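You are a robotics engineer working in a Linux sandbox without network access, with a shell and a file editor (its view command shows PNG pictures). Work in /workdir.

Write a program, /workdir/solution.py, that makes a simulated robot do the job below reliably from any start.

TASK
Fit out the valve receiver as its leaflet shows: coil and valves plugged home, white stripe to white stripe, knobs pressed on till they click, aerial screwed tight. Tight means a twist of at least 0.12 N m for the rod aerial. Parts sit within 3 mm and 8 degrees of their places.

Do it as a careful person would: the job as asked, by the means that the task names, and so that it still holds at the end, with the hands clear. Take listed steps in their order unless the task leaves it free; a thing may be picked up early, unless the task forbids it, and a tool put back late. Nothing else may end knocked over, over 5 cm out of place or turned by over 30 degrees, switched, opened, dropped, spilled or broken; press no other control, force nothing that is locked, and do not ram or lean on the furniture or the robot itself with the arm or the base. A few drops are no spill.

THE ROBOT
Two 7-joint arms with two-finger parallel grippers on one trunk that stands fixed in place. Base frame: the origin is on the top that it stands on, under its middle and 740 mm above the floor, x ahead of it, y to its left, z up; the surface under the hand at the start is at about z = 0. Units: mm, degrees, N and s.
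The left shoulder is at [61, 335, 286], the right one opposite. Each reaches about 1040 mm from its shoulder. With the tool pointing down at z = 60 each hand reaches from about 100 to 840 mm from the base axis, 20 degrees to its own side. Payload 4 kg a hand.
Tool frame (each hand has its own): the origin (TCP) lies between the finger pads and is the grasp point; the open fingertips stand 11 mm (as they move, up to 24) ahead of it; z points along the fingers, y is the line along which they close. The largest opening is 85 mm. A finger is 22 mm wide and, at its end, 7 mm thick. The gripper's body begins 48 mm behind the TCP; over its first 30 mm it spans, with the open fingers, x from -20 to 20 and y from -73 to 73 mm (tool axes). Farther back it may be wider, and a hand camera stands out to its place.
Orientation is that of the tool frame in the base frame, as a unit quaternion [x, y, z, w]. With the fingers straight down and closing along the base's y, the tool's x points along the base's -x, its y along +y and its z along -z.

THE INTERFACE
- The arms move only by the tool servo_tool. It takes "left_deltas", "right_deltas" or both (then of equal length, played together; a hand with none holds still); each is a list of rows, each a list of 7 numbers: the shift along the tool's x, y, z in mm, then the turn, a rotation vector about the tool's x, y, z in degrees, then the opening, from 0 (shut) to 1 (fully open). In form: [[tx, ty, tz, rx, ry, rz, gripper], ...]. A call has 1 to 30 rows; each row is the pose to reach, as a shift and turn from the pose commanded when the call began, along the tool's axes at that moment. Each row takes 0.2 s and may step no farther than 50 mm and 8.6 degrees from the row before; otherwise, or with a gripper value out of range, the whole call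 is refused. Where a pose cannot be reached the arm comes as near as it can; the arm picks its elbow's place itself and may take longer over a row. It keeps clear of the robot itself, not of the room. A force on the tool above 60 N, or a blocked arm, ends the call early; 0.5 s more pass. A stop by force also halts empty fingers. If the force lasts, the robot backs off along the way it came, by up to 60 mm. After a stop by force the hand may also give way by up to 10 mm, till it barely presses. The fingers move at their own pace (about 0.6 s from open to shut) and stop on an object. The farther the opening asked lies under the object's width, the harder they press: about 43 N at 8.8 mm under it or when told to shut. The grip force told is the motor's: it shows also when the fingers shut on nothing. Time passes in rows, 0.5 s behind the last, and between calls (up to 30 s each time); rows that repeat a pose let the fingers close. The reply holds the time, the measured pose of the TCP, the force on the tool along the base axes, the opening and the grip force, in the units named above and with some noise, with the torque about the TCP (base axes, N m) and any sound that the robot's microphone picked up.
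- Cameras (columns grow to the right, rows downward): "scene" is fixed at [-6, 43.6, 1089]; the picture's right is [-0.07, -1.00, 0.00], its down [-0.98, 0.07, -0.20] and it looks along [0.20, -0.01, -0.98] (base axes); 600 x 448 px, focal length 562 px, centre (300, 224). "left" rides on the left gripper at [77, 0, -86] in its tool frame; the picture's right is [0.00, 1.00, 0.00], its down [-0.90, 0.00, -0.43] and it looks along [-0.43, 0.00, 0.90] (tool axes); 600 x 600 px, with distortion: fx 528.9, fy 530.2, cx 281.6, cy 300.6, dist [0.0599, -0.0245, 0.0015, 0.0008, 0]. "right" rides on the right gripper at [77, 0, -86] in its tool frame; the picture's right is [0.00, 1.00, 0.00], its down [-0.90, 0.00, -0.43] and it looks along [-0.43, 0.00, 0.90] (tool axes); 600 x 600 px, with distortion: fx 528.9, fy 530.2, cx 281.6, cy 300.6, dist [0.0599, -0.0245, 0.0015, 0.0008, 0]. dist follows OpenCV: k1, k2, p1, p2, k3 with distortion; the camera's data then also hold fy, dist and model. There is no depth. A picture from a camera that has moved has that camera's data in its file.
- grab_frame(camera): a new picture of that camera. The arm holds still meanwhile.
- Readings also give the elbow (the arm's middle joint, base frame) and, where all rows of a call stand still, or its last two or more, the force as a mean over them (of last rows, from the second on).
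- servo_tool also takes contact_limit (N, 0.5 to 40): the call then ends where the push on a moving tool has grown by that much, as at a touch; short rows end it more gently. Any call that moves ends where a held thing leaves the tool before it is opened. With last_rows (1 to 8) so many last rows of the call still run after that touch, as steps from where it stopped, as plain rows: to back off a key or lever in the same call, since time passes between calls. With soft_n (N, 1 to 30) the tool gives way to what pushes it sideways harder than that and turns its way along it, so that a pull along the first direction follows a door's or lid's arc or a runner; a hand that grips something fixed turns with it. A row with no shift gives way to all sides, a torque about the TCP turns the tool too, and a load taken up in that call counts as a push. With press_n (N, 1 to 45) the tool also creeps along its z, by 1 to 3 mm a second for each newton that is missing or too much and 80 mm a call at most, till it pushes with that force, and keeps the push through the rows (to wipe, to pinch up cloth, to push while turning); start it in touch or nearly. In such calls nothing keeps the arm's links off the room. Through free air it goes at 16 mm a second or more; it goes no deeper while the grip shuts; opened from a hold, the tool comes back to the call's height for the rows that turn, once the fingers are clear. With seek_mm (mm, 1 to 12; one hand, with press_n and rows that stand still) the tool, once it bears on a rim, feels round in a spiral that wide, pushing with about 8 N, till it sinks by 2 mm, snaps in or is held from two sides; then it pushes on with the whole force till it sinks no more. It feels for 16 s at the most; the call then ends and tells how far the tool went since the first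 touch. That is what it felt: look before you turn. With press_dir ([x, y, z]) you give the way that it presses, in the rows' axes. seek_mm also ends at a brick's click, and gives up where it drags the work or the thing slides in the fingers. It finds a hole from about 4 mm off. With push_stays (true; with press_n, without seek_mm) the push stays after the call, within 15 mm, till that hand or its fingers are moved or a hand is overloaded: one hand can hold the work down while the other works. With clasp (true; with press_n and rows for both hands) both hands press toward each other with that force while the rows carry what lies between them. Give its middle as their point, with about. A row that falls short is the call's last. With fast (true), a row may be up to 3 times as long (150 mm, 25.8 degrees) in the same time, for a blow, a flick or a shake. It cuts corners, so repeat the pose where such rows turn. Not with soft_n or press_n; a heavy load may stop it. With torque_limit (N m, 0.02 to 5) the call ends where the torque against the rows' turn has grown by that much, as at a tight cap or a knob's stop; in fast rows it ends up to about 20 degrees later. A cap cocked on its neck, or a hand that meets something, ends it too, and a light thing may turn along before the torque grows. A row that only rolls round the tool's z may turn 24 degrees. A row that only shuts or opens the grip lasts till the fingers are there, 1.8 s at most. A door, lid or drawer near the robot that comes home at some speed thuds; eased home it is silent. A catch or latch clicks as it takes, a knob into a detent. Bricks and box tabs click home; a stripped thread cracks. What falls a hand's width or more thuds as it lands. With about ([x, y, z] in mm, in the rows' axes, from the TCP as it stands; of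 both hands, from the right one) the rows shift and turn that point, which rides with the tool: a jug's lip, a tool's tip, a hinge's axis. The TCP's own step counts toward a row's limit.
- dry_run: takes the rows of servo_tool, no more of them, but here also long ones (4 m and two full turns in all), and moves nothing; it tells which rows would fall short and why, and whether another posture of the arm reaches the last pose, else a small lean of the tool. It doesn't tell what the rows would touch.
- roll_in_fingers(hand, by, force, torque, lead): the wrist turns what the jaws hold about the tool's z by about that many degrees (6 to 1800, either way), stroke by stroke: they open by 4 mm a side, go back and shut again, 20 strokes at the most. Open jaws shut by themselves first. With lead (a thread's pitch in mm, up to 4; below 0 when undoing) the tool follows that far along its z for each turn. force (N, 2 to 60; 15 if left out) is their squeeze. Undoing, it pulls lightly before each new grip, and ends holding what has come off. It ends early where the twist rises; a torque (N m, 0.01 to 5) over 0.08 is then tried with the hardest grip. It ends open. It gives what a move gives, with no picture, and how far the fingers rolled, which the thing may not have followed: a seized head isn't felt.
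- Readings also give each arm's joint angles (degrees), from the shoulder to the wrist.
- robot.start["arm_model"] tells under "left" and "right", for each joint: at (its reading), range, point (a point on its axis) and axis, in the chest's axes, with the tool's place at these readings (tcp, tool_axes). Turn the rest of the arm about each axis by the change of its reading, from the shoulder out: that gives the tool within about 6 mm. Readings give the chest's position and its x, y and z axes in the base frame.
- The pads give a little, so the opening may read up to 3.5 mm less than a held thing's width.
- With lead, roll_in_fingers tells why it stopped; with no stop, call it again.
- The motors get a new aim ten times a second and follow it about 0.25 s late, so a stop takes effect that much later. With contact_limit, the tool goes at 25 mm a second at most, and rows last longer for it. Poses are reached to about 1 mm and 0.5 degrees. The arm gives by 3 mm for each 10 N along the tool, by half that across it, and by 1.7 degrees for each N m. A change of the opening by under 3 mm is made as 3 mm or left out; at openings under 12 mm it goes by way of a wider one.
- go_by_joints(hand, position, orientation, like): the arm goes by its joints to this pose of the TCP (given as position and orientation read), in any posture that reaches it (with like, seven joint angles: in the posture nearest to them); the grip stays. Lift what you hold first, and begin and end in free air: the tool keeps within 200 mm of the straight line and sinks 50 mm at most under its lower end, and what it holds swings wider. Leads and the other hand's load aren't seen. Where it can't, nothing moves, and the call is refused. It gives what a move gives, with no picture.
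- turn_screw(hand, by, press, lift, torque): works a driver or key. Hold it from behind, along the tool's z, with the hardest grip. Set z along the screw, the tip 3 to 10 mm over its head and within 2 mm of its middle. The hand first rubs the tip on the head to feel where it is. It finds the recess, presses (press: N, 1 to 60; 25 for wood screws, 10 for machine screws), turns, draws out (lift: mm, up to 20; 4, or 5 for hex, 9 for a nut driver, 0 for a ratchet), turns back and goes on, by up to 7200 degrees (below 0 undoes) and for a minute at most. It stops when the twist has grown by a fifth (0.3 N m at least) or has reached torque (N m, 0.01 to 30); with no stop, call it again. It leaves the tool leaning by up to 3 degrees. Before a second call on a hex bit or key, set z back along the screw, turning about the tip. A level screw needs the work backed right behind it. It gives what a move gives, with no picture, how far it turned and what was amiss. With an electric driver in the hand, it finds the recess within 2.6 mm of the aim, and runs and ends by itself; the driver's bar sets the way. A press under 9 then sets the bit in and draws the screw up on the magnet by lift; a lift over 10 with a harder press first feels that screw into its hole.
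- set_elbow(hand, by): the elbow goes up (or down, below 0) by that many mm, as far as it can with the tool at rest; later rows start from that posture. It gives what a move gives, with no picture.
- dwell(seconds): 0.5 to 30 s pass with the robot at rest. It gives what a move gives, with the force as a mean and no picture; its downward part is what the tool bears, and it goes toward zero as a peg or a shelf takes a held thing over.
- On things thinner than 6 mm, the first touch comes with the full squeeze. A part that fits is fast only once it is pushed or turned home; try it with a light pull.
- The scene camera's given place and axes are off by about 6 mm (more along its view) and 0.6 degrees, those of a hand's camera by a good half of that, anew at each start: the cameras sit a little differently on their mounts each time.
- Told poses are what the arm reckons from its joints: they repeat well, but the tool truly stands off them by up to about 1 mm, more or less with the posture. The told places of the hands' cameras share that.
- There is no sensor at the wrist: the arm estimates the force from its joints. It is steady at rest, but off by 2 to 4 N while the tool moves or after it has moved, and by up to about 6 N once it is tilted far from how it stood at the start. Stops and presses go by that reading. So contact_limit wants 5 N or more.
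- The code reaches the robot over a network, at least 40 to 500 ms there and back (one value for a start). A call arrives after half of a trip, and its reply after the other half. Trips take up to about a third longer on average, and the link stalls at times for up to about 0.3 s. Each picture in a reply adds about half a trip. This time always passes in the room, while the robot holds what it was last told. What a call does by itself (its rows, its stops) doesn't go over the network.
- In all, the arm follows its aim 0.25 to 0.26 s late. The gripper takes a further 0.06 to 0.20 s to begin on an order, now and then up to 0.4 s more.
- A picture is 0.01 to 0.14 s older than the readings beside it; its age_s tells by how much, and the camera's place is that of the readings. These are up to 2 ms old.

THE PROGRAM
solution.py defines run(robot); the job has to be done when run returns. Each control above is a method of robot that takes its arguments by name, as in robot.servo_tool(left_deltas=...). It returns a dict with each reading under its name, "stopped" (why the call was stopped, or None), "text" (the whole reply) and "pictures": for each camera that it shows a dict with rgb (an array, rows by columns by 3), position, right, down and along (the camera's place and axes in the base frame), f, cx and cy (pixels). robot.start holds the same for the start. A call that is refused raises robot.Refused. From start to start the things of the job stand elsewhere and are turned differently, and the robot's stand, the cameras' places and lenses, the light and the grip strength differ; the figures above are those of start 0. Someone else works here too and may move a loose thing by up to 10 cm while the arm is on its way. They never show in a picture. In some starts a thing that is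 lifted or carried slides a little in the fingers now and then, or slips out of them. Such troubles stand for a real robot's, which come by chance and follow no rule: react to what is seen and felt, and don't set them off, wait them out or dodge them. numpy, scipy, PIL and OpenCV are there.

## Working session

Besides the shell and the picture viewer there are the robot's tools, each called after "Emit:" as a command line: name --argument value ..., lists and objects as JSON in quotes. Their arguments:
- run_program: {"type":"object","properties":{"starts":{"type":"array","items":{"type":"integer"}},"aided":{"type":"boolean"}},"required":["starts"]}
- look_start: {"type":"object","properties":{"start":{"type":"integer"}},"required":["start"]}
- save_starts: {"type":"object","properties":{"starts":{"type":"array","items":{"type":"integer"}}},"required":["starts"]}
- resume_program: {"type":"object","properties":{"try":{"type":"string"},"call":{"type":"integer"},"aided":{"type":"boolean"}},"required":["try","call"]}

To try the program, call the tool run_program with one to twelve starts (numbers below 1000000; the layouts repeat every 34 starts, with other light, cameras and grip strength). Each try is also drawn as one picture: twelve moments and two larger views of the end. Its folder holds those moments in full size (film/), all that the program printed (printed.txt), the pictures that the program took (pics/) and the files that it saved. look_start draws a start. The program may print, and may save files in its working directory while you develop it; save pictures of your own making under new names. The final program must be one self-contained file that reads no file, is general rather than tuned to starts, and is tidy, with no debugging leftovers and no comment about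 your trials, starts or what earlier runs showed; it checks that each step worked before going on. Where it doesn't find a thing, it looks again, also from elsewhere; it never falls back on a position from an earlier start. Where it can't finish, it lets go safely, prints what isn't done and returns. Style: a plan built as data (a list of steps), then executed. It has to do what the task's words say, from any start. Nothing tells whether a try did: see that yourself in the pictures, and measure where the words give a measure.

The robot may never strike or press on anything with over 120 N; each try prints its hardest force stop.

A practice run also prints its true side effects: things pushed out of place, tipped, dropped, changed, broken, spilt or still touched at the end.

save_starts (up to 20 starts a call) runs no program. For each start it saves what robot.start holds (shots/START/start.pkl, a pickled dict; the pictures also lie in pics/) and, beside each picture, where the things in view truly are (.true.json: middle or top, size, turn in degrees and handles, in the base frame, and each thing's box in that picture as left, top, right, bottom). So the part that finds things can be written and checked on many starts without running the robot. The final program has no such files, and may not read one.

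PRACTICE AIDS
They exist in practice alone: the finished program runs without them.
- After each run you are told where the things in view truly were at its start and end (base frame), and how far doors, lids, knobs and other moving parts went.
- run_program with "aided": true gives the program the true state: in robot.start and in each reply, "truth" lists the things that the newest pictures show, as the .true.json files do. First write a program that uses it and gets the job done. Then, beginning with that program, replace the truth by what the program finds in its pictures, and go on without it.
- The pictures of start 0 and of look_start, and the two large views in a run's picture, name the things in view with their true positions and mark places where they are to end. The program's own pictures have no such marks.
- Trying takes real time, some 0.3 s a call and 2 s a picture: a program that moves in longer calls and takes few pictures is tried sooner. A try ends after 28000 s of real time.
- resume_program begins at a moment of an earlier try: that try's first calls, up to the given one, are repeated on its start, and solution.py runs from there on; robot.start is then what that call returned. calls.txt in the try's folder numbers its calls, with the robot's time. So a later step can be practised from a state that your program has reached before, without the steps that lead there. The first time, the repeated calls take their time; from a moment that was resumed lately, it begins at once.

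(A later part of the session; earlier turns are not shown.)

```bash
cd /workdir && cat dev/s6_hand.py dev/s7_grasp.py
```

```text
# ---------------------------------------------------------------------------------------------
# Moving a hand
# ---------------------------------------------------------------------------------------------

CRUISE = 220.0  # above everything that stands on the table
SWIVELS = (0, 25, -25, 50, -50, 75, -75)
BERTH = 20.0  # what the robot's own guard keeps between the arms
GIVE = 0.3  # mm by which the arm gives for each newton


def aimed(eye, along, up):
    """The tool's pose at which its camera stands at the eye and looks along a direction."""
    return frame(eye, along, np.cross(along, up)) @ inverse(CAMERA)


class Hand:
    """One arm with its gripper, its camera and what it holds."""

    def __init__(self, robot, side, scene):
        self.robot, self.side, self.scene = robot, side, scene
        self.arm = Arm(robot.start["arm_model"][side], np.array(robot.start["chest position"]))
        self.sign = 1 if side == "left" else -1
        self.other, self.mount, self.opening, self.snapped = None, np.eye(4), FULL_OPENING, False
        self.part, self.hold = None, None  # what it holds, and that thing's pose in the tool's frame
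        self.read(robot.start)
        self.aim = self.pose  # the pose last commanded

    def read(self, reply):
        self.pose = pose(reply[f"{self.side}_position"],
                         Rotation.from_quat(reply[f"{self.side}_orientation"]).as_matrix())
        self.joints, self.force = np.array(reply[f"{self.side}_joint angles"]), np.array(reply[f"{self.side}_force"])
        self.width, self.twist = reply[f"{self.side}_grip_width"], reply[f"{self.side}_ft_torque"][2]

    def command(self, name, **arguments):
        """Give the robot an order, and notice what is heard and what has left the fingers."""
        try:
            reply = getattr(self.robot, name)(**arguments)
        except self.robot.Refused as refusal:
            raise Refusal(f"the {self.side} arm refused a move: {refusal}") from refusal
        self.read(reply)
        self.other.read(reply)
        self.aim = self.pose
        self.snapped |= any(sound in reply["text"].partition("heard:")[2] for sound in ("snap", "click"))
        for hand in (self, self.other):
            if hand.part and hand.width < 0.5 * hand.part.width(hand.part.crown, hand.part.crown + 30):
                part, hand.part = hand.part, None
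                raise Trouble(f"the {part.name} slipped out of the {hand.side} hand")
        return reply

    def look(self):
        view = View(self.side, self.robot.grab_frame(camera=self.side)["pictures"][self.side], self.mount)
        other = self.other
        return view.behind(moved(finger_solids(self.width), self.pose) + other.arm.links(other.joints)
                           + moved(finger_solids(other.width) + PALM, other.pose))

    def carried(self, view):
        """The view as it stands to the tool."""
        return view.at(inverse(self.pose) @ view.pose)

    # Its shape among the other things

    def solids(self):
        """What the other hand has to keep clear of."""
        load = moved(self.part.solids, self.hold) if self.part else []
        return (self.arm.base() + self.arm.links(self.joints, BERTH)
                + moved(finger_solids(self.width) + PALM + load, self.pose))

    def body(self):
        """The balls that move with the tool, in its frame."""
        rows = hand_balls(round(self.width))
        return np.vstack([rows, placed(self.part.balls, self.hold)]) if self.part else rows

    def beyond_own_arm(self):
        return self.scene.solids() + MAST + self.other.solids()

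    def surroundings(self):
        return self.beyond_own_arm() + self.arm.base()

    def links_clear(self, joints, solids):
        return clearance(balls(self.arm.links(joints)), solids, 10) > 5

    def posture(self, goals, solids):
        """Joint angles for the first of the goals from which the arm can go on through the others, or None."""
        for swivel in SWIVELS:
            joints = first = self.arm.posture(goals[0], swivel)
            for goal in goals[1:]:
                if self.arm.allows(joints):
                    joints = self.arm.follow(goal, joints) if self.arm.reaches(goal) else None
            if self.arm.allows(joints) and self.links_clear(first, solids) and self.links_clear(joints, solids):
                return first
        return None

    def raised(self, place, height=CRUISE):
        """The pose straight above, at which the hand and its load are no lower than the height."""
        rows = placed(self.body(), place)
        return shift(z=max(0.0, height - (rows[:, 2] - rows[:, 3]).min())) @ place

    def rests(self):
        """Poses in which the hand can wait beside the board, the usual one first."""
        board, side = (shift(340), 330) if self.scene.board is None else (self.scene.board, 420)
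        places = apply(board, [(x, side * self.sign, z) for x, z in ((-10, 330), (170, 330), (170, 450), (-130, 450))])
        return [pointing_down(place, self.arm.outward(place)) for place in places]

    def solids_at(self, place):
        """The hand and the arm's links as they would be at a pose."""
        joints = self.arm.posture(place)
        links = [] if joints is None else self.arm.links(joints, BERTH / 2)
        return links + moved(finger_solids(FULL_OPENING) + PALM, place)

    # Long ways, by the joints

    def free_between(self, start, end):
        """Whether the arm can go evenly by its joints from one posture to another."""
        steps = np.linspace(start, end, 3 + int(np.abs(end - start)[:6].max() / 2 + abs(end[6] - start[6]) / 10))
        tools = [self.arm.forward(joints)[0] for joints in steps]
        gaps, solids = clearance(placed(self.body(), tools), self.surroundings(), 20), self.beyond_own_arm()
        return (gaps.min() > min(gaps[0], gaps[-1], 20) - 2
                and all(self.links_clear(joints, solids) for joints in steps[3::4]))

    def route(self, stops, onward):
        """Postures for the stops if the way through them is free, else None."""
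        postures, solids = [self.joints], self.beyond_own_arm()
        for stop in stops:
            joints = self.posture([stop, *onward] if stop is stops[-1] else [stop], solids)
            if joints is None or not self.free_between(postures[-1], joints):
                return None
            postures.append(joints)
        return postures[1:]

    def guard_allows(self, goal):
        """Ask the robot whether some posture of the arm reaches the pose."""
        way = inverse(self.aim) @ goal
        row = [*map(float, np.r_[way[:3, 3], rotation_vector(way)]), self.opening / FULL_OPENING]
        return "no clear posture" not in self.robot.dry_run(**{f"{self.side}_deltas": [row]})["text"]

    def swing(self, goal, joints):
        """Go by the joints to a pose, a wide turn in two halves."""
        change = np.abs(joints - self.joints).max()
        if change > 170:
            halfway = (joints + self.joints) / 2
            self.swing(self.arm.forward(halfway)[0], halfway)
        if change > 1.5:
            self.command("go_by_joints", hand=self.side, position=goal[:3, 3].tolist(), like=joints.tolist(),
                         orientation=Rotation.from_matrix(goal[:3, :3]).as_quat().tolist())
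            self.keep_aim(goal)

    def travel(self, goal, onward=()):
        """Go through free air to a pose from which the onward ones can be reached, over the top if need be."""
        ways = [[]]
        for height in (CRUISE, CRUISE + 60):
            here, there = self.raised(self.pose, height), self.raised(goal, height)
            ways += [[there], [here], [here, there], [here, self.rests()[0]], [here, self.rests()[0], there]]
        for way in ways:
            postures = self.route(way + [goal], onward)
            if postures is not None:
                with contextlib.suppress(Refusal):
                    for stop, joints in zip(way + [goal], postures):
                        self.swing(stop, joints)
                    return self.settle(goal)
                if not self.guard_allows(goal):
                    break
        raise Trouble(f"the {self.side} arm finds no free way")

    def park(self, goals=()):
        """Wait at the side, leaving room for the other hand to go to its goals."""
        rests = self.rests()
        if goals:
            needed = balls([solid for goal in goals for solid in self.other.solids_at(goal)])
            rests.sort(key=lambda rest: -clearance(needed, self.solids_at(rest), 40.0))
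        if apart(self.pose, rests[0])[0] > 20:
            self.travel(rests[0])

    # Short ways, in straight lines

    def keep_aim(self, aim):
        if max(apart(self.pose, aim)) < 1.4:
            self.aim = aim

    def rows(self, rows, **options):
        """Play rows of shifts and turns; returns whether they were stopped."""
        rows = [[*map(float, row), self.opening / FULL_OPENING] for row in rows]
        return bool(self.command("servo_tool", **{f"{self.side}_deltas": rows}, **options)["stopped"])

    def slide(self, goal, step=35.0, **options):
        """Go straight towards a pose, by so many mm in each row; returns whether the hand was stopped."""
        start, way = self.aim, inverse(self.aim) @ goal
        distance, angle = apart(start, goal)
        count = min(29, max(1, math.ceil(distance / step), math.ceil(angle / 6)))
        shares = np.r_[np.arange(1, count + 1) / count, 1]
        stopped = self.rows(shares[:, None] * np.r_[way[:3, 3], rotation_vector(way)], **options)
        gone = (inverse(start) @ self.pose)[:3, 3] @ way[:3, 3] / max(distance, 1) ** 2
        self.keep_aim(between(start, goal, gone) if stopped else goal)
        return stopped

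    def settle(self, goal, step=35.0):
        """Go straight to a pose and make sure of being there."""
        for _ in range(3):
            if max(apart(self.aim, goal)) < 0.05 or self.slide(goal, step):
                break
        if max(apart(self.pose, goal)) > 2.5:
            raise Trouble(f"the {self.side} hand did not get where it should")

    def touch_down(self, goal, step=5.0, force=6.0):
        """Go straight towards a pose till the same touch is felt twice; returns how far short of it the hand is."""
        for tries in range(5):
            before = self.pose
            if not self.slide(goal, step, contact_limit=force) or (tries and apart(before, self.pose)[0] < 2):
                break
        return apart(self.pose, goal)[0]

    def push(self, direction, force, reach):
        """Push ever harder till something snaps, the force is met or the reach is used up; then ease off.

        The arm bends aside under the load, so the aim yields to what is felt across the push.
        """
        start, offset, gone = self.aim, np.zeros(3), 0.0
        for _ in range(14):
            missing, across = force + self.force @ direction, self.force - (self.force @ direction) * direction
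            if self.snapped or missing < 2.5 or gone > reach:
                break
            offset += min(4.0, GIVE * missing) * direction + GIVE / 2 * across * (np.linalg.norm(across) > 3.5)
            if self.slide(pose(offset) @ start, 1.5):
                return
            self.aim, gone = pose(offset) @ start, (self.pose - start)[:3, 3] @ direction
        if offset @ direction > gone + 1:
            eased = pose((gone + 1) * direction) @ start
            self.slide(eased, 4.0)
            self.aim = eased

    def press_along(self, move, force):
        """From a touch below the fingertips, press on with a force and move sideways."""
        pressed = shift(z=-GIVE * force) @ self.aim
        self.slide(pressed, 1.0)
        self.aim = pressed
        self.slide(pose(move) @ pressed, 2.0)

    def feel_for_hole(self, direction):
        self.rows(np.zeros((6, 6)), press_n=14, seek_mm=4, press_dir=(direction @ self.pose[:3, :3]).tolist())

    def withdraw(self, back=60.0):
        """Back out along the fingers if there is little room, and rise above the things on the table."""
        if back and clearance(placed(self.body(), self.pose), self.surroundings()) < 25:
            self.slide(self.aim @ shift(z=-back))
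        if apart(self.aim, self.raised(self.aim))[0] > 1:
            self.slide(self.raised(self.aim))

    # The fingers

    def set_jaws(self, opening):
        opening, aim = min(opening, FULL_OPENING), self.aim
        if opening != self.opening:
            self.opening = opening
            self.rows(np.zeros((1, 6)))
            self.aim = aim

    def grip(self, part, place, width):
        """Shut the fingers on a part that should be so wide between them."""
        self.set_jaws(0)
        if not max(3, width - 6) < self.width < width + 4:
            self.set_jaws(width + 14)
            raise Trouble(f"the {self.side} hand did not get hold of the {part.name}")
        self.part, self.hold = part, inverse(self.pose) @ place
        height, centred = self.held_at(), (1, 0, 1)
        self.hold = frame(apply(self.hold, height * UP) * centred, self.hold[:3, 2] * centred,
                          self.hold[:3, 0]) @ shift(z=-height)

    def held_at(self):
        """The height on the held part that is nearest to the pads."""
        return apply(inverse(self.hold), (0, 0, fingertip(self.width) - 11))[2]

    def holds_from_above(self):
        return self.hold[2, 2] < -0.8

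    def release(self, spare=12.0):
        self.part = None
        self.set_jaws(self.width + spare)


# ---------------------------------------------------------------------------------------------
# Choosing where and how to hold
# ---------------------------------------------------------------------------------------------

APPROACH = 60.0
STAGE = np.array([350.0, 0.0, 275.0])  # where the hands meet


@dataclass
class Grasp:
    hand: Hand
    tool: np.ndarray
    width: float
    opening: float
    cost: float
    shove: np.ndarray = None  # where set, the shut fingertips only roll the part aside by this move

    def above(self):
        """Where the straight approach along the fingers begins."""
        return self.tool @ shift(z=-APPROACH)

    def hover(self):
        return shift(z=max(30.0, CRUISE + 25 - self.above()[2, 3])) @ self.above()

    def way(self):
        """Poses that the hand passes as it comes down and as it lifts the part."""
        return ([between(self.tool, self.above(), share) for share in (0.15, 0.3, 0.6, 1)]
                + [between(self.above(), self.hover(), share) for share in (0.25, 0.5, 1)]
                + [shift(z=rise) @ self.tool for rise in (12, 25, 50, 100)])


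def grip_pose(height, azimuth, pitch, depth, width):
    """The tool's pose on a part: from above at pitch 0, from the side at 90, the tips so deep past its axis."""
    return shift(z=height) @ turn(z=azimuth) @ turn(y=180 + pitch) @ shift(z=depth - fingertip(width))


def crown_grip(part, azimuth, pitch=0.0):
    width = part.width(part.crown, part.crown + 37)
    return grip_pose(part.crown + 8, azimuth, pitch, 8, width), width


def grips_on(part, place, anywhere):
    """Ways to hold a resting part: their awkwardness, the tool's pose and the width between the pads."""
    if upright(place):
        for azimuth, pitch in itertools.product(range(0, 360, 15), (0, 8, -8, 16, -16, 24, -24)):
            grip, width = crown_grip(part, azimuth, pitch)
            yield abs(pitch) / 2, place @ grip, width
        return
    place = frame(place[:3, 3], place[:3, 2], UP)
    heights = np.arange(6, part.length - 12, 12) if anywhere else part.waist + np.array([0, -4, 3])
    for height, roll, lean, side, depth in itertools.product(heights, (0, 12, -12, 24, -24, 36, -36),
                                                             (0, 12, -12, 24, -24, 36, -36), (0, 1), (10, 7, 4)):
        width = part.width(height - 11, height + 11)
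        grip = grip_pose(height, roll + 180 * side, (90 + lean) * (1 - 2 * side), depth, width)
        off = abs(height - part.middle) / 10 if anywhere else abs(height - part.waist) / 3
        yield off + (abs(roll) + abs(lean)) / 6 + (10 - depth) / 2 + (1 - side), place @ grip, width


def crowding(gap, wanted):
    """The cost of having less room than is wanted; without end where there is none."""
    return np.where(gap > 0.7, 30 * np.clip(1 - gap / wanted, 0, 1) ** 2, np.inf)


def detour(hand, tool, before):
    """Prefers the nearer arm, and a grasp like the one that a hand is already set for."""
    reach = np.linalg.norm(tool[:3, 3] - hand.arm.shoulder) / 60
    if before is None:
        return reach
    return reach + (min(8.0, sum(apart(before.tool, tool)) / 8) if hand is before.hand else 14.0)


def first_feasible(grasps, things, failed):
    """The least awkward of the grasps that has not failed yet and that its arm can make, or None."""
    best = None
    around = {hand: hand.scene.solids() + MAST + hand.other.arm.base() for hand in {grasp.hand for grasp in grasps}}
    for grasp in sorted(grasps, key=lambda grasp: grasp.cost)[:600]:
        if best and grasp.cost > best.cost:
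            break
        if any(other.hand is grasp.hand and max(apart(other.tool, grasp.tool)) < 13 for other in failed):
            continue
        grasp.cost += crowding(clearance(placed(hand_balls(round(grasp.opening)), grasp.way()), things, 10).min(), 8.0)
        if grasp.cost < (best.cost if best else np.inf) and grasp.hand.posture(
                [grasp.hover(), grasp.above(), grasp.tool], around[grasp.hand]) is not None:
            best = grasp
    return best


def things_around(part, hand):
    return hand.scene.obstacles(part) + MAST + hand.arm.base() + hand.other.arm.base()


def best_grasp(part, place, hands, anywhere, failed, before):
    """The best grasp on a loose part that one of the hands can make with room to spare, or None."""
    floor, things = TABLE + moved(BOARD_SOLIDS[:1], hands[0].scene.board), things_around(part, hands[0])
    grips, grasps = list(grips_on(part, place, anywhere)), []
    for width in {grip[2] for grip in grips}:
        costs, tools, _ = map(np.array, zip(*(grip for grip in grips if grip[2] == width)))
        costs = costs + crowding(clearance(placed(hand_balls(round(width)), tools), floor, 4), 3.0)
        costs = costs + crowding(clearance(placed(balls(PALM), tools), moved(part.solids, place), 6), 5.0)
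        tools, costs = tools[costs < np.inf], costs[costs < np.inf]
        for spare in (20, 13, 8) if len(tools) else ():
            body = placed(hand_balls(round(width + spare)), tools)
            totals = (costs + 60 / spare + crowding(clearance(body, things, 10), 8.0)
                      + crowding(clearance(body, floor, 4), 2.0))
            grasps += [Grasp(hand, tool, width, width + spare, total + detour(hand, tool, before))
                       for hand in hands for tool, total, near in zip(tools, totals, hand.arm.reaches(tools))
                       if near and total < np.inf]
    return first_feasible(grasps, things, failed)


def best_shove(part, place, hands, failed, before):
    """The best way to roll a lying part that is hemmed in out into the open, or None."""
    things, place, grasps = things_around(part, hands[0]), frame(place[:3, 3], place[:3, 2], UP), []
    for way in (1, -1):
        aside = way * unit(place[:3, 1] * (1, 1, 0))
        room = clearance(placed(part.balls, pose(14 * aside) @ place), things, 16)
        for height, yaw, ahead in itertools.product(range(12, round(part.length) - 18, 8), range(0, 360, 90), (-3, 3)):
            top = apply(place, (part.width(height - 8, height + 8) / 2, 0, height))
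            tool = frame(top + ahead * aside, -UP, aside) @ turn(z=yaw) @ shift(z=-fingertip(0))
            rolled = (7 if yaw % 180 else 11) - ahead
            gap = clearance(placed(hand_balls(0), [tool, pose(2 * rolled * aside) @ tool]), things, 10).min()
            cost = 30 - room - rolled + abs(height - part.middle) / 5 + crowding(gap, 5.0)
            grasps += [Grasp(hand, tool, 0, 0, cost + detour(hand, tool, before), 2 * rolled * aside)
                       for hand in hands if cost < np.inf and hand.arm.reaches(tool)]
    return first_feasible(grasps, things, failed)


def meetings(giver):
    """Poses of the giver at which the two hands would stand in a V, the held part's crown towards the taker."""
    fingers, crown = inverse(giver.hold)[:3, 2], -UP
    part_v = frame(giver.held_at() * UP, fingers - crown, fingers + crown + 1e-3 * inverse(giver.hold)[:3, 1])
    for swing, lean in sorted(itertools.product((0, 15, -15), repeat=2), key=lambda pair: np.abs(pair).sum()):
        stage_v = frame(STAGE, (0, -giver.sign, 0), -UP) @ turn(x=swing) @ turn(y=lean)
        yield stage_v @ inverse(part_v) @ inverse(giver.hold)


def taking(giver, giver_pose, facing=(1, 0, 0)):
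    """The best grasp on the crown of the part that the giver holds at this pose, or None."""
    taker, part, place = giver.other, giver.part, giver_pose @ giver.hold
    hand = moved(finger_solids(giver.width) + PALM, giver_pose)
    grasps = []
    for azimuth in range(0, 360, 15):
        grip, width = crown_grip(part, azimuth)
        grasp = Grasp(taker, place @ grip, width, width + 24, 0)
        way = [grasp.tool @ shift(z=-back) for back in (0, 15, 30, 60)]
        gap = min(clearance(placed(hand_balls(round(opening)), way), hand, 20).min()
                  for opening in (width, grasp.opening))
        grasp.cost = crowding(gap, 15.0) + angle_between(grasp.tool[:3, 0], facing) / 10
        grasps.append(grasp)
    solids = giver.scene.solids() + MAST
    return next((grasp for grasp in sorted(grasps, key=lambda grasp: grasp.cost) if grasp.cost < np.inf
                 and taker.posture([grasp.tool @ shift(z=-part.length - 15), grasp.tool], solids) is not None), None)


def roomiest(hand, tools, opening, part, height):
    """The tool's pose at a part's place that has the most room and that the arm reaches from so high above."""
    scene = hand.scene
    others = scene.part_solids(part) + moved(LEAFLET_SOLIDS, scene.leaflet) + MAST + hand.arm.base()

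    def awkwardness(tool):
        way = [shift(z=rise) @ tool for rise in (0, 15, 30, 60, 90)]
        gap = clearance(placed(hand_balls(round(opening)), way), others, 15).min()
        return 30 * (1 - gap / 15) + angle_between(tool[:3, 0], heading(hand.arm.outward(tool[:3, 3]))) / 40

    for tool in sorted(tools, key=awkwardness):
        if hand.posture([shift(z=height) @ tool, tool], hand.beyond_own_arm()) is not None:
            return tool
    raise Trouble(f"the {hand.side} arm does not reach the place of the {part.name}")


def upright_over(hand, part, height, opening):
    """The tool's pose on the axis of a part in its place, the fingertips at a height on it."""
    tips = hand.scene.seat(part) @ shift(z=height + fingertip(opening))
    return roomiest(hand, [tips @ turn(z=yaw) @ turn(y=180) for yaw in range(0, 360, 15)], opening + 12, part, 50)


def spot_for(hand):
    """The tool's pose for laying the held part on a free spot of the board, or standing it if held from above."""
    part, scene, choices = hand.part, hand.scene, []
    rest = np.eye(4) if hand.holds_from_above() else inverse(frame((0, 0, 0), -inverse(hand.hold)[:3, 2] * (1, 1, 0), UP))
    rest = shift(*-apply(rest, part.middle * UP)[:2]) @ rest
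    rest = shift(z=BOARD_TOP - (placed(part.balls, rest) @ (0, 0, 1, -1)).min()) @ rest
    body = np.vstack([hand.body()[::3], hand_balls(round(hand.width + 20))[::3],
                      placed(balls([box((-38, -38, 5), (38, 38, 20), 7)]), hand.hold)])
    things = scene.obstacles() + MAST + hand.arm.base() + hand.other.solids()
    for x, y in itertools.product(range(-125, 126, 25), range(-330, 331, 30)):
        tools = np.array([scene.board @ shift(x, y) @ turn(z=yaw) @ rest @ inverse(hand.hold)
                          for yaw in range(0, 360, 45)])
        gaps = clearance(placed(body, tools), things, 30)
        choices += [(abs(x) / 40 + abs(y) / 30 - gap, tool) for gap, tool in zip(gaps, tools)
                    if gap > 3 and hand.arm.reaches(tool)]
    for _, tool in sorted(choices, key=lambda choice: choice[0]):
        if hand.posture([hand.raised(tool), tool], hand.beyond_own_arm()) is not None:
            return tool
    raise Trouble(f"there is no free spot for the {part.name}")
```

```bash
cd /workdir && cat dev/s8_job.py
```

```text
# ---------------------------------------------------------------------------------------------
# The job
# ---------------------------------------------------------------------------------------------

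SEARCH_ORDER = [RED, ORANGE_KNOB, COIL, AERIAL, GOLD, CREAM_KNOB, SILVER, CLEAR]  # the plainest first
SURVEY = [("left", 310), ("right", -450), ("right", -200), ("left", 50)]
LINE_UP = 100.0  # how far above its place a part is brought first
ENTERED = {"valve": 10.0, "knob": 7.0}  # a part that stands prouder than this has missed its holes or its shaft
STANDS = 6.0  # a part that is in this far stands by itself
ROLL_TWIST = 0.17  # N m at which the aerial has run down its thread
TEST_TWIST = 0.15  # N m, a quarter more than counts as tight


def glimpse(part, hold, view):
    """The fit of a held part in one view of the hand's own camera."""
    return fit(part, hold, [view], (2, 2, 2, 2, 2, 0))


class Job:
    def __init__(self, robot):
        self.scene = Scene()
        self.left, self.right = self.hands = [Hand(robot, side, self.scene) for side in ("left", "right")]
        self.left.other, self.right.other = self.right, self.left
        self.failed_grasps, self.overview, self.doubts = [], [], collections.Counter()

    # Looking

    def look_over_table(self, lean=0.0):
        """Pictures of the whole table from high above, looking back towards the robot by so many degrees."""
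        views = []
        for side, y in SURVEY:
            hand = getattr(self, side)
            if abs(y - hand.other.pose[1, 3]) < 330:
                hand.other.park()
            hand.travel(aimed((340 + 3 * lean, y, 500), turn(y=lean)[:3, :3] @ -UP, (1, 0, 0)))
            if not hand.part:
                hand.set_jaws(FULL_OPENING)
            views.append(hand.look().behind(moved(hand.part.solids, hand.pose @ hand.hold) if hand.part else []))
        return views

    def find_receiver(self):
        for lean in (0, 20, -10):
            self.overview = self.look_over_table(lean)
            if self.scene.find_board(self.overview) and self.scene.find_cabinet(self.overview):
                return
        raise Trouble("the receiver is not to be seen")

    def calibrate(self):
        """Find how each camera sits on its hand, by turning the hand over the cabinet."""
        scene, views, slack = self.scene, [], (3, 3, 1.5, 1, 1, 1)
        for hand in self.hands:
            hand.other.park()
            middle, own = np.r_[scene.cabinet[:2, 3], CRUISE + 30], []
            for swing in sorted((-110, 0, 110), key=lambda swing: swing * hand.sign):
                hand.travel(pointing_down(middle, hand.arm.outward(middle) + swing))
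                own.append(hand.look())
            own = self.remount({hand.side: scene.camera_offset(own)}, own)
            found = scene.fit_cabinet(scene.cabinet, own, slack, (3, 0.4), (3, 2, 1, 0.5))
            if found.support < OUTLINE_SEEN:
                hand.mount = np.eye(4)
                self.find_receiver()
                raise Trouble(f"the {hand.side} camera does not show the cabinet where it should")
            scene.cabinet = found.pose
            views += self.remount(found.mounts, own)
        found = scene.fit_cabinet(scene.cabinet, views + self.overview, slack, (3, 0.4), (2, 1, 0.5, 0.3))
        if found.support >= OUTLINE_SEEN:
            scene.cabinet = found.pose
            self.remount(found.mounts, [])

    def remount(self, mounts, views):
        """Correct the cameras' places on the hands, and the views that were taken with them."""
        for side, mount in mounts.items():
            getattr(self, side).mount = getattr(self, side).mount @ mount
        self.overview, views = ([view.at(view.pose @ mounts.get(view.camera, np.eye(4))) for view in group]
                                for group in (self.overview, views))
        return views

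    def find_parts(self):
        self.scene.find_board(self.overview)
        missing = [part for part in SEARCH_ORDER if not self.scene.find(part, self.overview)]
        if missing:
            views = self.look_over_table(20)
            for part in missing:
                self.scene.find(part, views)

    def find_again(self, part):
        scene = self.scene
        for lean in (0, 20, -10):
            views = self.look_over_table(lean)
            if not scene.confirm_cabinet(views):
                scene.find_cabinet(views)
            for other in SEARCH_ORDER:
                if other in scene.loose and max(scene.in_sight(other, view) for view in views) > 0.6:
                    if not scene.confirm(other, views):
                        del scene.loose[other]
                if other not in scene.seated and other not in scene.loose:
                    scene.find(other, views, (BOARD_TOP, CABINET_TOP + PANEL) if other is part else (BOARD_TOP,))
            if part in scene.loose:
                return
        raise Trouble(f"the {part.name} is not to be seen")

    def look_twice(self, hand, place, onward=()):
        """Pictures from beside a pose and from the pose itself, so that depth can be told."""
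        sides = [pose(80 * unit(way * place[:3, axis] * (1, 1, 0))) @ place for axis in (1, 0) for way in (1, -1)]
        sides = [side for side in sides if clearance(placed(hand.body(), side), hand.surroundings()) > 15
                 and hand.posture([side, place], hand.beyond_own_arm()) is not None]
        views = []
        for stop, then in [(side, [place]) for side in sides[:1]] + [(place, onward)]:
            hand.travel(stop, then)
            views.append(hand.look())
        return views

    # Getting hold of a part

    def holder(self, part):
        return next((hand for hand in self.hands if hand.part is part), None)

    def fitters(self, part):
        """The hands that reach the part's place."""
        tools = np.array([pointing_down(apply(self.scene.seat(part), (part.crown + rise) * UP))
                          for rise in (15, 25 + LINE_UP)])
        return [hand for hand in self.hands if hand.arm.reaches(tools).all()] or self.hands

    def choose_grasp(self, part, before=None):
        """A grasp from which the part can go on to its place, or else one to move it into the open with."""
        place, failed = self.scene.loose[part], self.failed_grasps
        pickers = [hand if upright(place) else hand.other for hand in self.fitters(part)]
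        choices = [(best_grasp(part, place, pickers, False, failed, before), 0)]
        if choices[0][0] is None or choices[0][0].cost > 40:
            choices.append((best_grasp(part, place, self.hands, True, failed, before), 20))
            choices.append((None if upright(place) else best_shove(part, place, self.hands, failed, before), 30))
        choices = [(grasp.cost + bother, grasp) for grasp, bother in choices if grasp]
        if not choices:
            failed.clear()
            del self.scene.loose[part]
            raise Trouble(f"there is no room to take hold of the {part.name}")
        return min(choices, key=lambda choice: choice[0])[1]

    def see_closely(self, part, views):
        """Bring what is in sight up to date, and make sure of the part."""
        scene = self.scene
        if scene.gone_from(part, views[-1]):
            del views[:-1]
        scene.refresh(views)
        if not scene.confirm(part, views) and not scene.find(part, views):
            del scene.loose[part]
            raise Trouble(f"the {part.name} is not where it was")

    def close_in(self, part):
        """Bring a hand to just above the part, looking on the way; returns the grasp."""
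        grasp = self.choose_grasp(part)

        def stands(views):
            """Plan the grasp afresh; tells whether it has stayed much the same."""
            nonlocal grasp
            self.see_closely(part, views)
            before, grasp = grasp, self.choose_grasp(part, grasp)
            return grasp.hand is before.hand and max(apart(before.tool, grasp.tool)) < 30

        for _ in range(12):
            hand = grasp.hand
            hand.other.park([grasp.hover(), grasp.tool])
            hand.set_jaws(grasp.opening)
            self.failed_grasps.append(grasp)
            if not all(hand.guard_allows(goal) for goal in (grasp.hover(), grasp.above(), grasp.tool)):
                grasp = self.choose_grasp(part)
                continue
            views = self.look_twice(hand, grasp.hover(), [grasp.above(), grasp.tool])
            self.failed_grasps.pop()
            if stands(views):
                hand.set_jaws(grasp.opening)
                hand.settle(grasp.hover())
                hand.settle(grasp.above())
                if stands(views + [hand.look()]):
                    return grasp
                hand.withdraw(0)
        raise Trouble(f"the {part.name} keeps turning up elsewhere")

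    def pick_up(self, part):
        """Lift a loose part, or roll it aside where the fingers have no room yet."""
        scene = self.scene
        if part not in scene.loose:
            self.find_again(part)
        grasp = self.close_in(part)
        hand = grasp.hand
        self.failed_grasps.append(grasp)
        hand.set_jaws(grasp.opening)
        hand.settle(grasp.above())
        if grasp.shove is not None:
            hand.settle(shift(z=15) @ grasp.tool)
            hand.touch_down(shift(z=-5) @ grasp.tool, 1.5, 5.0)
            hand.press_along(grasp.shove, 8.0)
            scene.loose[part] = pose(grasp.shove / 2) @ scene.loose[part]
        elif hand.touch_down(grasp.tool, force=8) > 3:
            raise Trouble(f"something is in the way of the fingers at the {part.name}")
        else:
            hand.grip(part, scene.loose[part], grasp.width)
            del scene.loose[part]
        self.failed_grasps.clear()
        hand.slide(shift(z=25) @ hand.aim, 8)
        hand.withdraw(0)

    def put_down(self, hand):
        part = hand.part
        hand.other.park()
        tool = spot_for(hand)
        hand.travel(hand.raised(tool), [tool])
        hand.settle(shift(z=35) @ tool)
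        hand.touch_down(shift(z=-8) @ tool, 2.0, 5.0)
        self.scene.loose[part] = hand.pose @ hand.hold
        hand.release(20)
        hand.withdraw()

    def check_hold(self, hand, views, loose=(0.0, 0.0)):
        """Bring the part's pose in the hand up to date from views taken at the hand's present pose."""
        part, views = hand.part, [hand.carried(view) for view in views]
        pads = shift(z=fingertip(hand.width) - 11)
        best = None
        for slid, swung in [(0, 0), (0, 12), (0, -12), (8, 0), (-8, 0), (0, 25), (0, -25), (16, 0), (-16, 0)]:
            guess = pads @ turn(y=swung) @ inverse(pads) @ hand.hold @ shift(z=slid)
            found = fit(part, guess, views, (2, 2, 3, 3, 3, 0), loose)
            if best is None or found.support > best.support + 0.03:
                best = found
        if best.support < 0.25:
            raise Trouble(f"the {part.name} does not show in the {hand.side} hand")
        hand.hold = best.pose
        return best.support

    def hand_over(self, giver):
        """The other hand takes the part by its crown."""
        taker, part = giver.other, giver.part
        self.check_hold(giver, [giver.look()])
        solids = self.scene.solids() + MAST
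        meeting = next((place for place in meetings(giver)
                        if giver.posture([place], solids) is not None and taking(giver, place)), None)
        if meeting is None:
            return self.put_down(giver)
        taker.park()
        giver.travel(meeting)
        grasp = taking(giver, meeting)
        taker.set_jaws(grasp.opening)
        taker.travel(grasp.tool @ shift(z=part.crown - part.length - 25), [grasp.tool])
        self.check_hold(giver, [giver.look(), taker.look()], (0.7, 0.1))
        grasp = taking(giver, giver.pose, taker.pose[:3, 0])
        if grasp is None or apart(taker.pose, grasp.tool)[1] > 40:
            raise Trouble(f"the {part.name} has shifted in the {giver.side} hand")
        taker.settle(grasp.tool @ shift(z=part.crown - part.length - 10))
        if taker.touch_down(grasp.tool, force=8) > 3:
            raise Trouble(f"something is in the way of the fingers at the {part.name}")
        taker.grip(part, giver.pose @ giver.hold, grasp.width)
        giver.release(30)
        giver.slide(giver.aim @ shift(z=-50))

    def fetch(self, part):
        """Get the part into a hand that holds it from above and reaches its place; returns that hand."""
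        for _ in range(12):
            hand = self.holder(part)
            if hand is None:
                self.pick_up(part)
            elif hand.holds_from_above() and hand in self.fitters(part):
                return hand
            elif not hand.holds_from_above() and hand.held_at() < part.waist + 8 and hand.other in self.fitters(part):
                self.hand_over(hand)
            else:
                self.put_down(hand)
        raise Trouble(f"the {part.name} cannot be taken by its top")


    def inspect(self, hand):
        """Show the held part to the other camera from all sides, to find its foot and, on a valve, its stripe.

        Returns how the part showed at the outset in the hand's own camera.
        """
        part, viewer, own, views = hand.part, hand.other, None, []
        show = frame(STAGE, (0, hand.sign, 1), (-1, 0, 0))
        shows = [show @ turn(z=spin) @ turn(y=180) @ shift(z=-hand.hold[2, 3]) for spin in (-120, 0, 120)]
        if hand.joints[6] > 0:
            shows.reverse()
        if max(np.linalg.norm(each.pose[:3, 3] - STAGE) for each in self.hands) > 150:
            viewer.park()
            hand.travel(shows[0])
        viewer.set_jaws(FULL_OPENING)
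        viewer.travel(frame(apply(show, (0, 0, -5)), (0, hand.sign, -1), -show[:3, 2]) @ shift(z=-62))
        for place in shows:
            hand.travel(place)
            own = own or hand.carried(hand.look())
            views.append(hand.carried(viewer.look()))
        found = best_of(fit(part, hand.hold @ shift(z=slid), views, (2, 2, 20, 3, 3, 0), (1.5, 0.3))
                        for slid in (0, -6, 6, -12))
        if found.support < 0.4:
            self.check_hold(hand, [hand.look(), viewer.look()], (0.7, 0.1))
            raise Trouble(f"the {part.name} has shifted in the {hand.side} hand")
        if part.kind == "valve":
            azimuth = stripe_azimuth(found.pose, found.views)
            if azimuth is None:
                raise Trouble(f"the stripe of the {part.name} does not show")
            found = fit(dataclasses.replace(part, keyed=True), found.pose @ turn(z=azimuth + 90), found.views,
                        (1, 1, 1, 1, 1, 3), (1.0, 0.2), (1.0, 0.6, 0.35))
        hand.hold = found.pose
        return glimpse(part, hand.hold, own)

    # Putting a part in its place

    def check_slip(self, hand, view, before):
        """Make sure that the part's foot still shows where it did at its inspection."""
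        now = glimpse(hand.part, before.pose, hand.carried(view))
        old, new = (found.views[0].sees(found.pose[None, :3, 3])[0] for found in (before, now))
        moved_by = np.linalg.norm(new - old)
        if (moved_by > 2.3 or now.support < 0.5 * before.support) and self.doubts[hand.part] < 3:
            self.doubts[hand.part] += 1
            raise Trouble(f"the {hand.part.name} has shifted in the {hand.side} hand")
        return moved_by, now.support, before.support

    def line_up(self, hand):
        """Bring the held part to just above its place; returns the tool's pose with the part at home."""
        part, scene, views = hand.part, self.scene, []
        inspected = None if part.kind == "knob" else self.inspect(hand)
        hand.other.park([pointing_down(apply(scene.seat(part), rise * UP)) for rise in (60, 60 + LINE_UP)])
        yaws = [0] if part.kind == "valve" else range(0, 360, 10)
        tools = [scene.seat(part) @ turn(z=yaw) @ inverse(hand.hold) for yaw in yaws]
        try:
            turned = inverse(scene.seat(part)) @ roomiest(hand, tools, hand.width + 12, part, LINE_UP) @ hand.hold
        except Trouble:
            self.put_down(hand)
            raise

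        def tool(rise):
            return scene.seat(part) @ shift(z=rise) @ turned @ inverse(hand.hold)

        hand.travel(tool(LINE_UP), [tool(0)])
        for rise in (LINE_UP, 40):
            hand.settle(tool(rise))
            view, before = hand.look(), scene.cabinet
            if inspected:
                self.check_slip(hand, view, inspected)
            else:
                self.check_hold(hand, [view])
            views.append(view.behind(moved(part.solids, hand.pose @ hand.hold)))
            if not scene.confirm_cabinet(views) or apart(before, scene.cabinet)[0] > 8:
                hand.withdraw(0)
                self.find_receiver()
                raise Trouble("the cabinet is not where it was")
        hand.settle(tool(24))
        return tool(0)

    def standing_proud(self, hand):
        return (inverse(self.scene.seat(hand.part)) @ hand.pose @ hand.hold)[2, 3]

    def let_go(self, hand):
        self.scene.seated.append(hand.part)
        hand.release()
        hand.slide(shift(z=30) @ hand.aim, 10)

    def push_home(self, part):
        """Plug in a valve or press on a knob."""
        hand = self.fetch(part)
        home = self.line_up(hand)
        down, hand.snapped = -self.scene.cabinet[:3, 2], False
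        hand.touch_down(home, 2.0)
        hand.push(down, 14, self.standing_proud(hand) + 2)
        if not hand.snapped and self.standing_proud(hand) > ENTERED[part.kind]:
            hand.feel_for_hole(down)
        if self.standing_proud(hand) < ENTERED[part.kind]:
            hand.push(down, 40, self.standing_proud(hand) + 2)
        if not hand.snapped:
            self.check_hold(hand, [hand.look()])
            if self.standing_proud(hand) > STANDS:
                hand.slide(shift(z=30) @ hand.aim, 8)
                raise Trouble(f"the {part.name} does not go into its place")
        self.let_go(hand)
        if not hand.snapped:
            self.press_down(hand, part)
        hand.withdraw(0)

    def press_down(self, hand, part):
        """Press a part that stands in its place home with the shut fingertips."""
        down, hand.snapped = -self.scene.cabinet[:3, 2], False
        self.scene.seated.remove(part)
        self.scene.loose[part] = self.scene.seat(part) @ shift(z=3)
        tool = upright_over(hand, part, part.length, 0)
        hand.withdraw(0)
        hand.set_jaws(0)
        hand.travel(shift(z=50) @ tool, [tool])
        hand.settle(shift(z=20) @ tool)
        hand.touch_down(shift(z=-3) @ tool, 2.0)
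        hand.push(down, 52, 10)
        proud = (tool - hand.pose)[:3, 3] @ down
        hand.slide(shift(z=30) @ hand.aim, 10)
        if not hand.snapped and abs(proud) > 1.8:
            raise Trouble(f"the {part.name} does not go home")
        del self.scene.loose[part]
        self.scene.seated.append(part)
        return proud

    def set_on_stud(self, part):
        hand = self.fetch(part)
        hand.touch_down(self.line_up(hand), 1.5, 5.0)
        if not 2.5 < self.standing_proud(hand) < 9:
            hand.slide(shift(z=30) @ hand.aim, 8)
            raise Trouble(f"the {part.name} does not sit on its stud")
        self.scene.seated.append(part)
        hand.release(18)
        return hand

    def screw_on(self, part):
        if part in self.scene.seated:
            hand = min(self.fitters(part), key=lambda hand: apart(hand.pose, self.scene.seat(part))[0])
        else:
            hand = self.set_on_stud(part)
        grip = upright_over(hand, part, part.crown, 7)
        hand.withdraw(0)
        hand.other.park()
        hand.set_jaws(25)
        hand.travel(shift(z=60) @ grip, [grip])
        try:
            self.run_down(hand, part, grip)
            self.tighten(hand, part, grip)
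        finally:
            hand.set_jaws(25)
        hand.withdraw(0)

    def run_down(self, hand, part, grip):
        """Roll the aerial down its thread, turn by turn, till it stiffens."""
        for turns in range(10):
            hand.settle(shift(z=max(0, 5 - turns)) @ grip, 15)
            reply = hand.command("roll_in_fingers", hand=hand.side, by=360, force=30, torque=ROLL_TWIST, lead=1.0)
            hand.opening = hand.width
            if apart(hand.pose, grip)[1] > 100:
                hand.slide(hand.aim @ turn(z=math.copysign(90, hand.joints[6])))
            if "on nothing" in reply["text"]:
                self.scene.seated.remove(part)
                raise Trouble(f"the {part.name} is not on its stud")
            if turns >= 3 and (reply["strokes"] > 5 or "stopped" in reply["text"]):
                return

    def tighten(self, hand, part, grip):
        """Turn the aerial on with the full grip till it keeps holding against the twist, then till the fingers slip."""
        def stroke(**options):
            hand.set_jaws(17)
            hand.settle(grip @ turn(z=-20))
            hand.set_jaws(0)
            if hand.width < 3:
                self.scene.seated.remove(part)
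                raise Trouble(f"the {part.name} is not on its stud")
            return hand.slide(grip @ turn(z=20), **options)

        held = 0
        for _ in range(30):
            held = held + 1 if stroke(torque_limit=TEST_TWIST) else 0
            if held == 3:
                stroke()
                stroke()
                return
        raise Trouble(f"the {part.name} does not hold against {TEST_TWIST} N m")

    def clear_hands(self):
        for hand in self.hands:
            hand.withdraw()
        for hand in self.hands:
            hand.park()

    def recover(self, afresh):
        """Take the hands out of harm's way; to begin afresh, they put down what they hold."""
        for hand in sorted(self.hands, key=lambda hand: hand.part is not None):
            hand.withdraw(0 if hand.part else 60)
        for hand in self.hands:
            if hand.part and afresh:
                self.put_down(hand)


PLAN = [
    ("find the receiver", Job.find_receiver),
    ("calibrate the cameras", Job.calibrate),
    ("find the parts", Job.find_parts),
    ("plug in the green coil", Job.push_home, COIL),
    ("plug in the red valve", Job.push_home, RED),
    ("plug in the gold valve", Job.push_home, GOLD),
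    ("plug in the silver valve", Job.push_home, SILVER),
    ("plug in the clear valve", Job.push_home, CLEAR),
    ("press on the cream knob", Job.push_home, CREAM_KNOB),
    ("press on the orange knob", Job.push_home, ORANGE_KNOB),
    ("screw on the aerial", Job.screw_on, AERIAL),
    ("take the hands clear", Job.clear_hands),
]
TRIES = 12


def attempt(job, action, *arguments):
    """Try a step till it has worked; returns whether it has."""
    for tries in range(1, TRIES + 1):
        try:
            action(job, *arguments)
            return True
        except Trouble as trouble:
            print(f"Trouble: {trouble}.")
            with contextlib.suppress(Trouble):
                job.recover(afresh=tries % 4 == 0)
    return False


def run(robot):
    job = Job(robot)
    for done, (_, action, *arguments) in enumerate(PLAN):
        if not attempt(job, action, *arguments):
            with contextlib.suppress(Trouble):
                job.clear_hands()
            print("Not done: " + "; ".join(name for name, *_ in PLAN[done:]) + ".")
            return
    print("The receiver is fitted out.")
```

```bash
cd /workdir && cat tmp/L && cat dev/wrap.py && ls runs | tail -15 && cat runs/025_start2/printed.txt | head -60
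```

```text
#!/bin/bash
# L run start t0 t1 [width]
awk -v a=$3 -v b=$4 '$1>=a && $1<=b' /workdir/runs/$1_start$2/log.txt | sed -E 's/ +/ /g; s/\[ /[/g; s/ \]/]/g; s/contact_limit/cl/; s/stopped in row.*as was asked.*/STOP/' | cut -c1-${5:-140}


# ======================= DEV ONLY =======================
import pickle as _pk, time as _time, traceback as _tb, builtins as _bi
np.set_printoptions(suppress=True, precision=1, linewidth=200)
_LOG = []; _T = [0.0]; _DEPTH = [0]; _STOP_AFTER = globals().get('_STOP_AFTER')
def log(*a): _LOG.append(f"{_T[0]:6.1f} " + '  ' * _DEPTH[0] + ' '.join(str(x) for x in a))
def _six(T): return np.r_[T[:3, 3], rotation_vector(T)]
class _Rec:
    def __init__(s, robot):
        s.r = robot; s.start = robot.start; s.Refused = robot.Refused; s.calls = []; s.truth = {}
    def __getattr__(s, name):
        def call(**k):
            try: r = getattr(s.r, name)(**k)
            except s.Refused as e:
                s.calls.append((name, k, str(e))); log('REFUSED', name, e); raise
            _T[0] = r.get('t', _T[0])
            q = dict(r); q['pictures'] = {c: {a: b for a, b in p.items() if a != 'rgb'} for c, p in r.get('pictures', {}).items()}
            s.calls.append((name, k, q))
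            if name == 'dry_run': log(f'#{len(s.calls)} dry', r['text'][-90:])
            elif name != 'grab_frame':
                h = k.get('hand') or ('left' if 'left_deltas' in k else 'right')
                extra = [l[:110] for l in r['text'].split('\n') if not l.startswith(('left', 'right', 'chest', 't:'))]
                opts = {a: b for a, b in k.items() if a in ('contact_limit', 'press_n', 'seek_mm', 'by', 'torque_limit')}
                log(f'#{len(s.calls)}', name[:5], h[0], np.array(r[h + '_position']), 'J', np.round(r[h + '_joint angles']).astype(int), 'F', np.array(r[h + '_force']), 'w', r[h + '_grip_width'], r[h + '_gripper_force'], 'tz', r[h + '_ft_torque'][2], opts or '', *extra)
            else: log(f'#{len(s.calls)} pic', k['camera'])
            return r
        return call
def _trace(cls, name, after=None):
    f = getattr(cls, name)
    def g(*a, **k):
        lab = ' '.join(getattr(x, 'name', None) or getattr(x, 'side', '') for x in a if isinstance(x, (Part, Hand)))
        if after is None: log('>', name, lab); _DEPTH[0] += 1
        try: r = f(*a, **k)
        except Trouble as e:
            if not getattr(e, 'seen', 0): e.seen = 1; log('TROUBLE', e)
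            raise
        finally:
            if after is None: _DEPTH[0] -= 1
        if after: log(name, lab, after(r, *a))
        return r
    g.__name__ = name; setattr(cls, name, g)
_fit0 = fit
FITS = []
def fit(shape, start, views, *a, **k):
    r = _fit0(shape, start, views, *a, **k); _fit0.last = r; FITS.append((shape, start, r, len(_LOG))); del FITS[:-1]; return r
def _sc(part, S, V): return f"{judge(part, S.loose[part], S.clear_of_others(part, V))[0]:.2f} {S.loose[part][:3, 3]} {np.round(S.loose[part][:3, 2] * 100).astype(int)}" if part in S.loose else '-'
for _n in 'find_receiver calibrate find_parts find_again close_in pick_up put_down hand_over inspect line_up push_home plug_in press_on screw_on clear_hands recover set_on_stud run_down tighten check_seats press_down look_twice'.split():
    if hasattr(Job, _n): _trace(Job, _n)
_trace(Scene, 'find', lambda r, S, p, V, *a: f'{r} ' + _sc(p, S, V))
_trace(Scene, 'confirm', lambda r, S, p, V: f'{r} ' + _sc(p, S, V))
_trace(Scene, 'find_cabinet', lambda r, S, V: f'{r} {_six(S.cabinet) if r else 0}')
_trace(Scene, 'confirm_cabinet', lambda r, S, V: f'{_fit0.last.support:.2f} {_six(S.cabinet)}')
_trace(Job, 'choose_grasp', lambda g, J, p, *a: f'{g.hand.side} cost {g.cost:.0f} {"" if g.shove is None else g.shove} w {g.width:.0f}/{g.opening:.0f} at {g.tool[:3, 3]} lean {angle_between(g.tool[:3, 2], -UP):.0f} on part {(inverse(J.scene.loose[p]) @ g.tool)[:3, 3]}')
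_trace(Job, 'check_hold', lambda r, J, h, *a: f'{r:.2f} {h.hold[:3, 3]} {np.round(h.hold[:3, 2] * 100, 1)}')
_trace(Job, 'standing_proud', lambda r, J, h: _six(inverse(J.scene.seat(h.part)) @ h.pose @ h.hold))
_trace(Job, 'check_slip', lambda r, *a: np.round(np.array(r) * (1, 100, 100), 1))
_trace(Job, 'press_down', lambda r, *a: f'proud {r:.1f}')
_trace(Job, 'inspect', lambda r, J, h: f'{h.hold[:3, 3]} {np.round(h.hold[:3, 2] * 100, 1)}')
_sa0 = stripe_azimuth
def stripe_azimuth(*a):
    r = _sa0(*a); f = _fit0.last; log('stripe', r, f'{f.support:.2f}', f.pose[:3, 3], np.round(f.pose[:3, 2] * 100, 1), *[_six(m) for m in f.mounts.values()]); return r
PLAN[:] = [(n, getattr(Job, a.__name__), *r) for n, a, *r in PLAN]
if _STOP_AFTER: del PLAN[_STOP_AFTER:]
_run0 = run; _init0 = Job.__init__; JOB = []
def _init(s, r): _init0(s, r); JOB.append(s)
Job.__init__ = _init
def print(*a):
    log('PRINT', *a); _bi.print(f'[{_T[0]:.0f}]', *a)
def run(robot, save=True):
    rec = _Rec(robot); t0 = _time.process_time()
    try: _run0(rec)
    except Exception: print(_tb.format_exc()[-900:])
    finally:
        if save:
            open('log.txt', 'w').write('\n'.join(_LOG))
            st = dict(robot.start); st['pictures'] = {}
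            S = JOB[0].scene
            _pk.dump(dict(start=st, calls=rec.calls, scene=(S.board, S.leaflet, S.cabinet, {p.name: T for p, T in S.loose.items()}), mounts=[h.mount for h in JOB[0].hands]), open('rec.pkl', 'wb'))
        _bi.print(f'cpu {_time.process_time() - t0:.0f} t {_T[0]:.0f}')
023_start6
023_start9
024_start30
025_start0
025_start1
025_start10
025_start13
025_start17
025_start2
025_start29
025_start3
025_start30
025_start6
025_start7
025_start9
[348] Trouble: the red valve does not go into its place.
[375] Trouble: the stripe of the red valve does not show.
[392] Trouble: the stripe of the red valve does not show.
[450] Trouble: the red valve does not go into its place.
[537] Trouble: the red valve has shifted in the right hand.
[1056] Trouble: the orange knob slipped out of the right hand.
[1128] Trouble: the orange knob slipped out of the right hand.
[1244] Trouble: the orange knob does not go into its place.
[1285] Trouble: the orange knob does not go into its place.
[1328] Trouble: the orange knob slipped out of the right hand.
[1359] Trouble: there is no room to take hold of the orange knob.
[1386] Trouble: there is no room to take hold of the orange knob.
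[1470] Trouble: the orange knob slipped out of the right hand.
[1543] Trouble: the orange knob does not show in the right hand.
[1547] Trouble: the orange knob does not show in the right hand.
[1581] Trouble: the orange knob does not go into its place.
[1597] Trouble: the orange knob slipped out of the right hand.
[1605] Not done: press on the orange knob; screw on the aerial; take the hands clear.
cpu 92 t 1605
```

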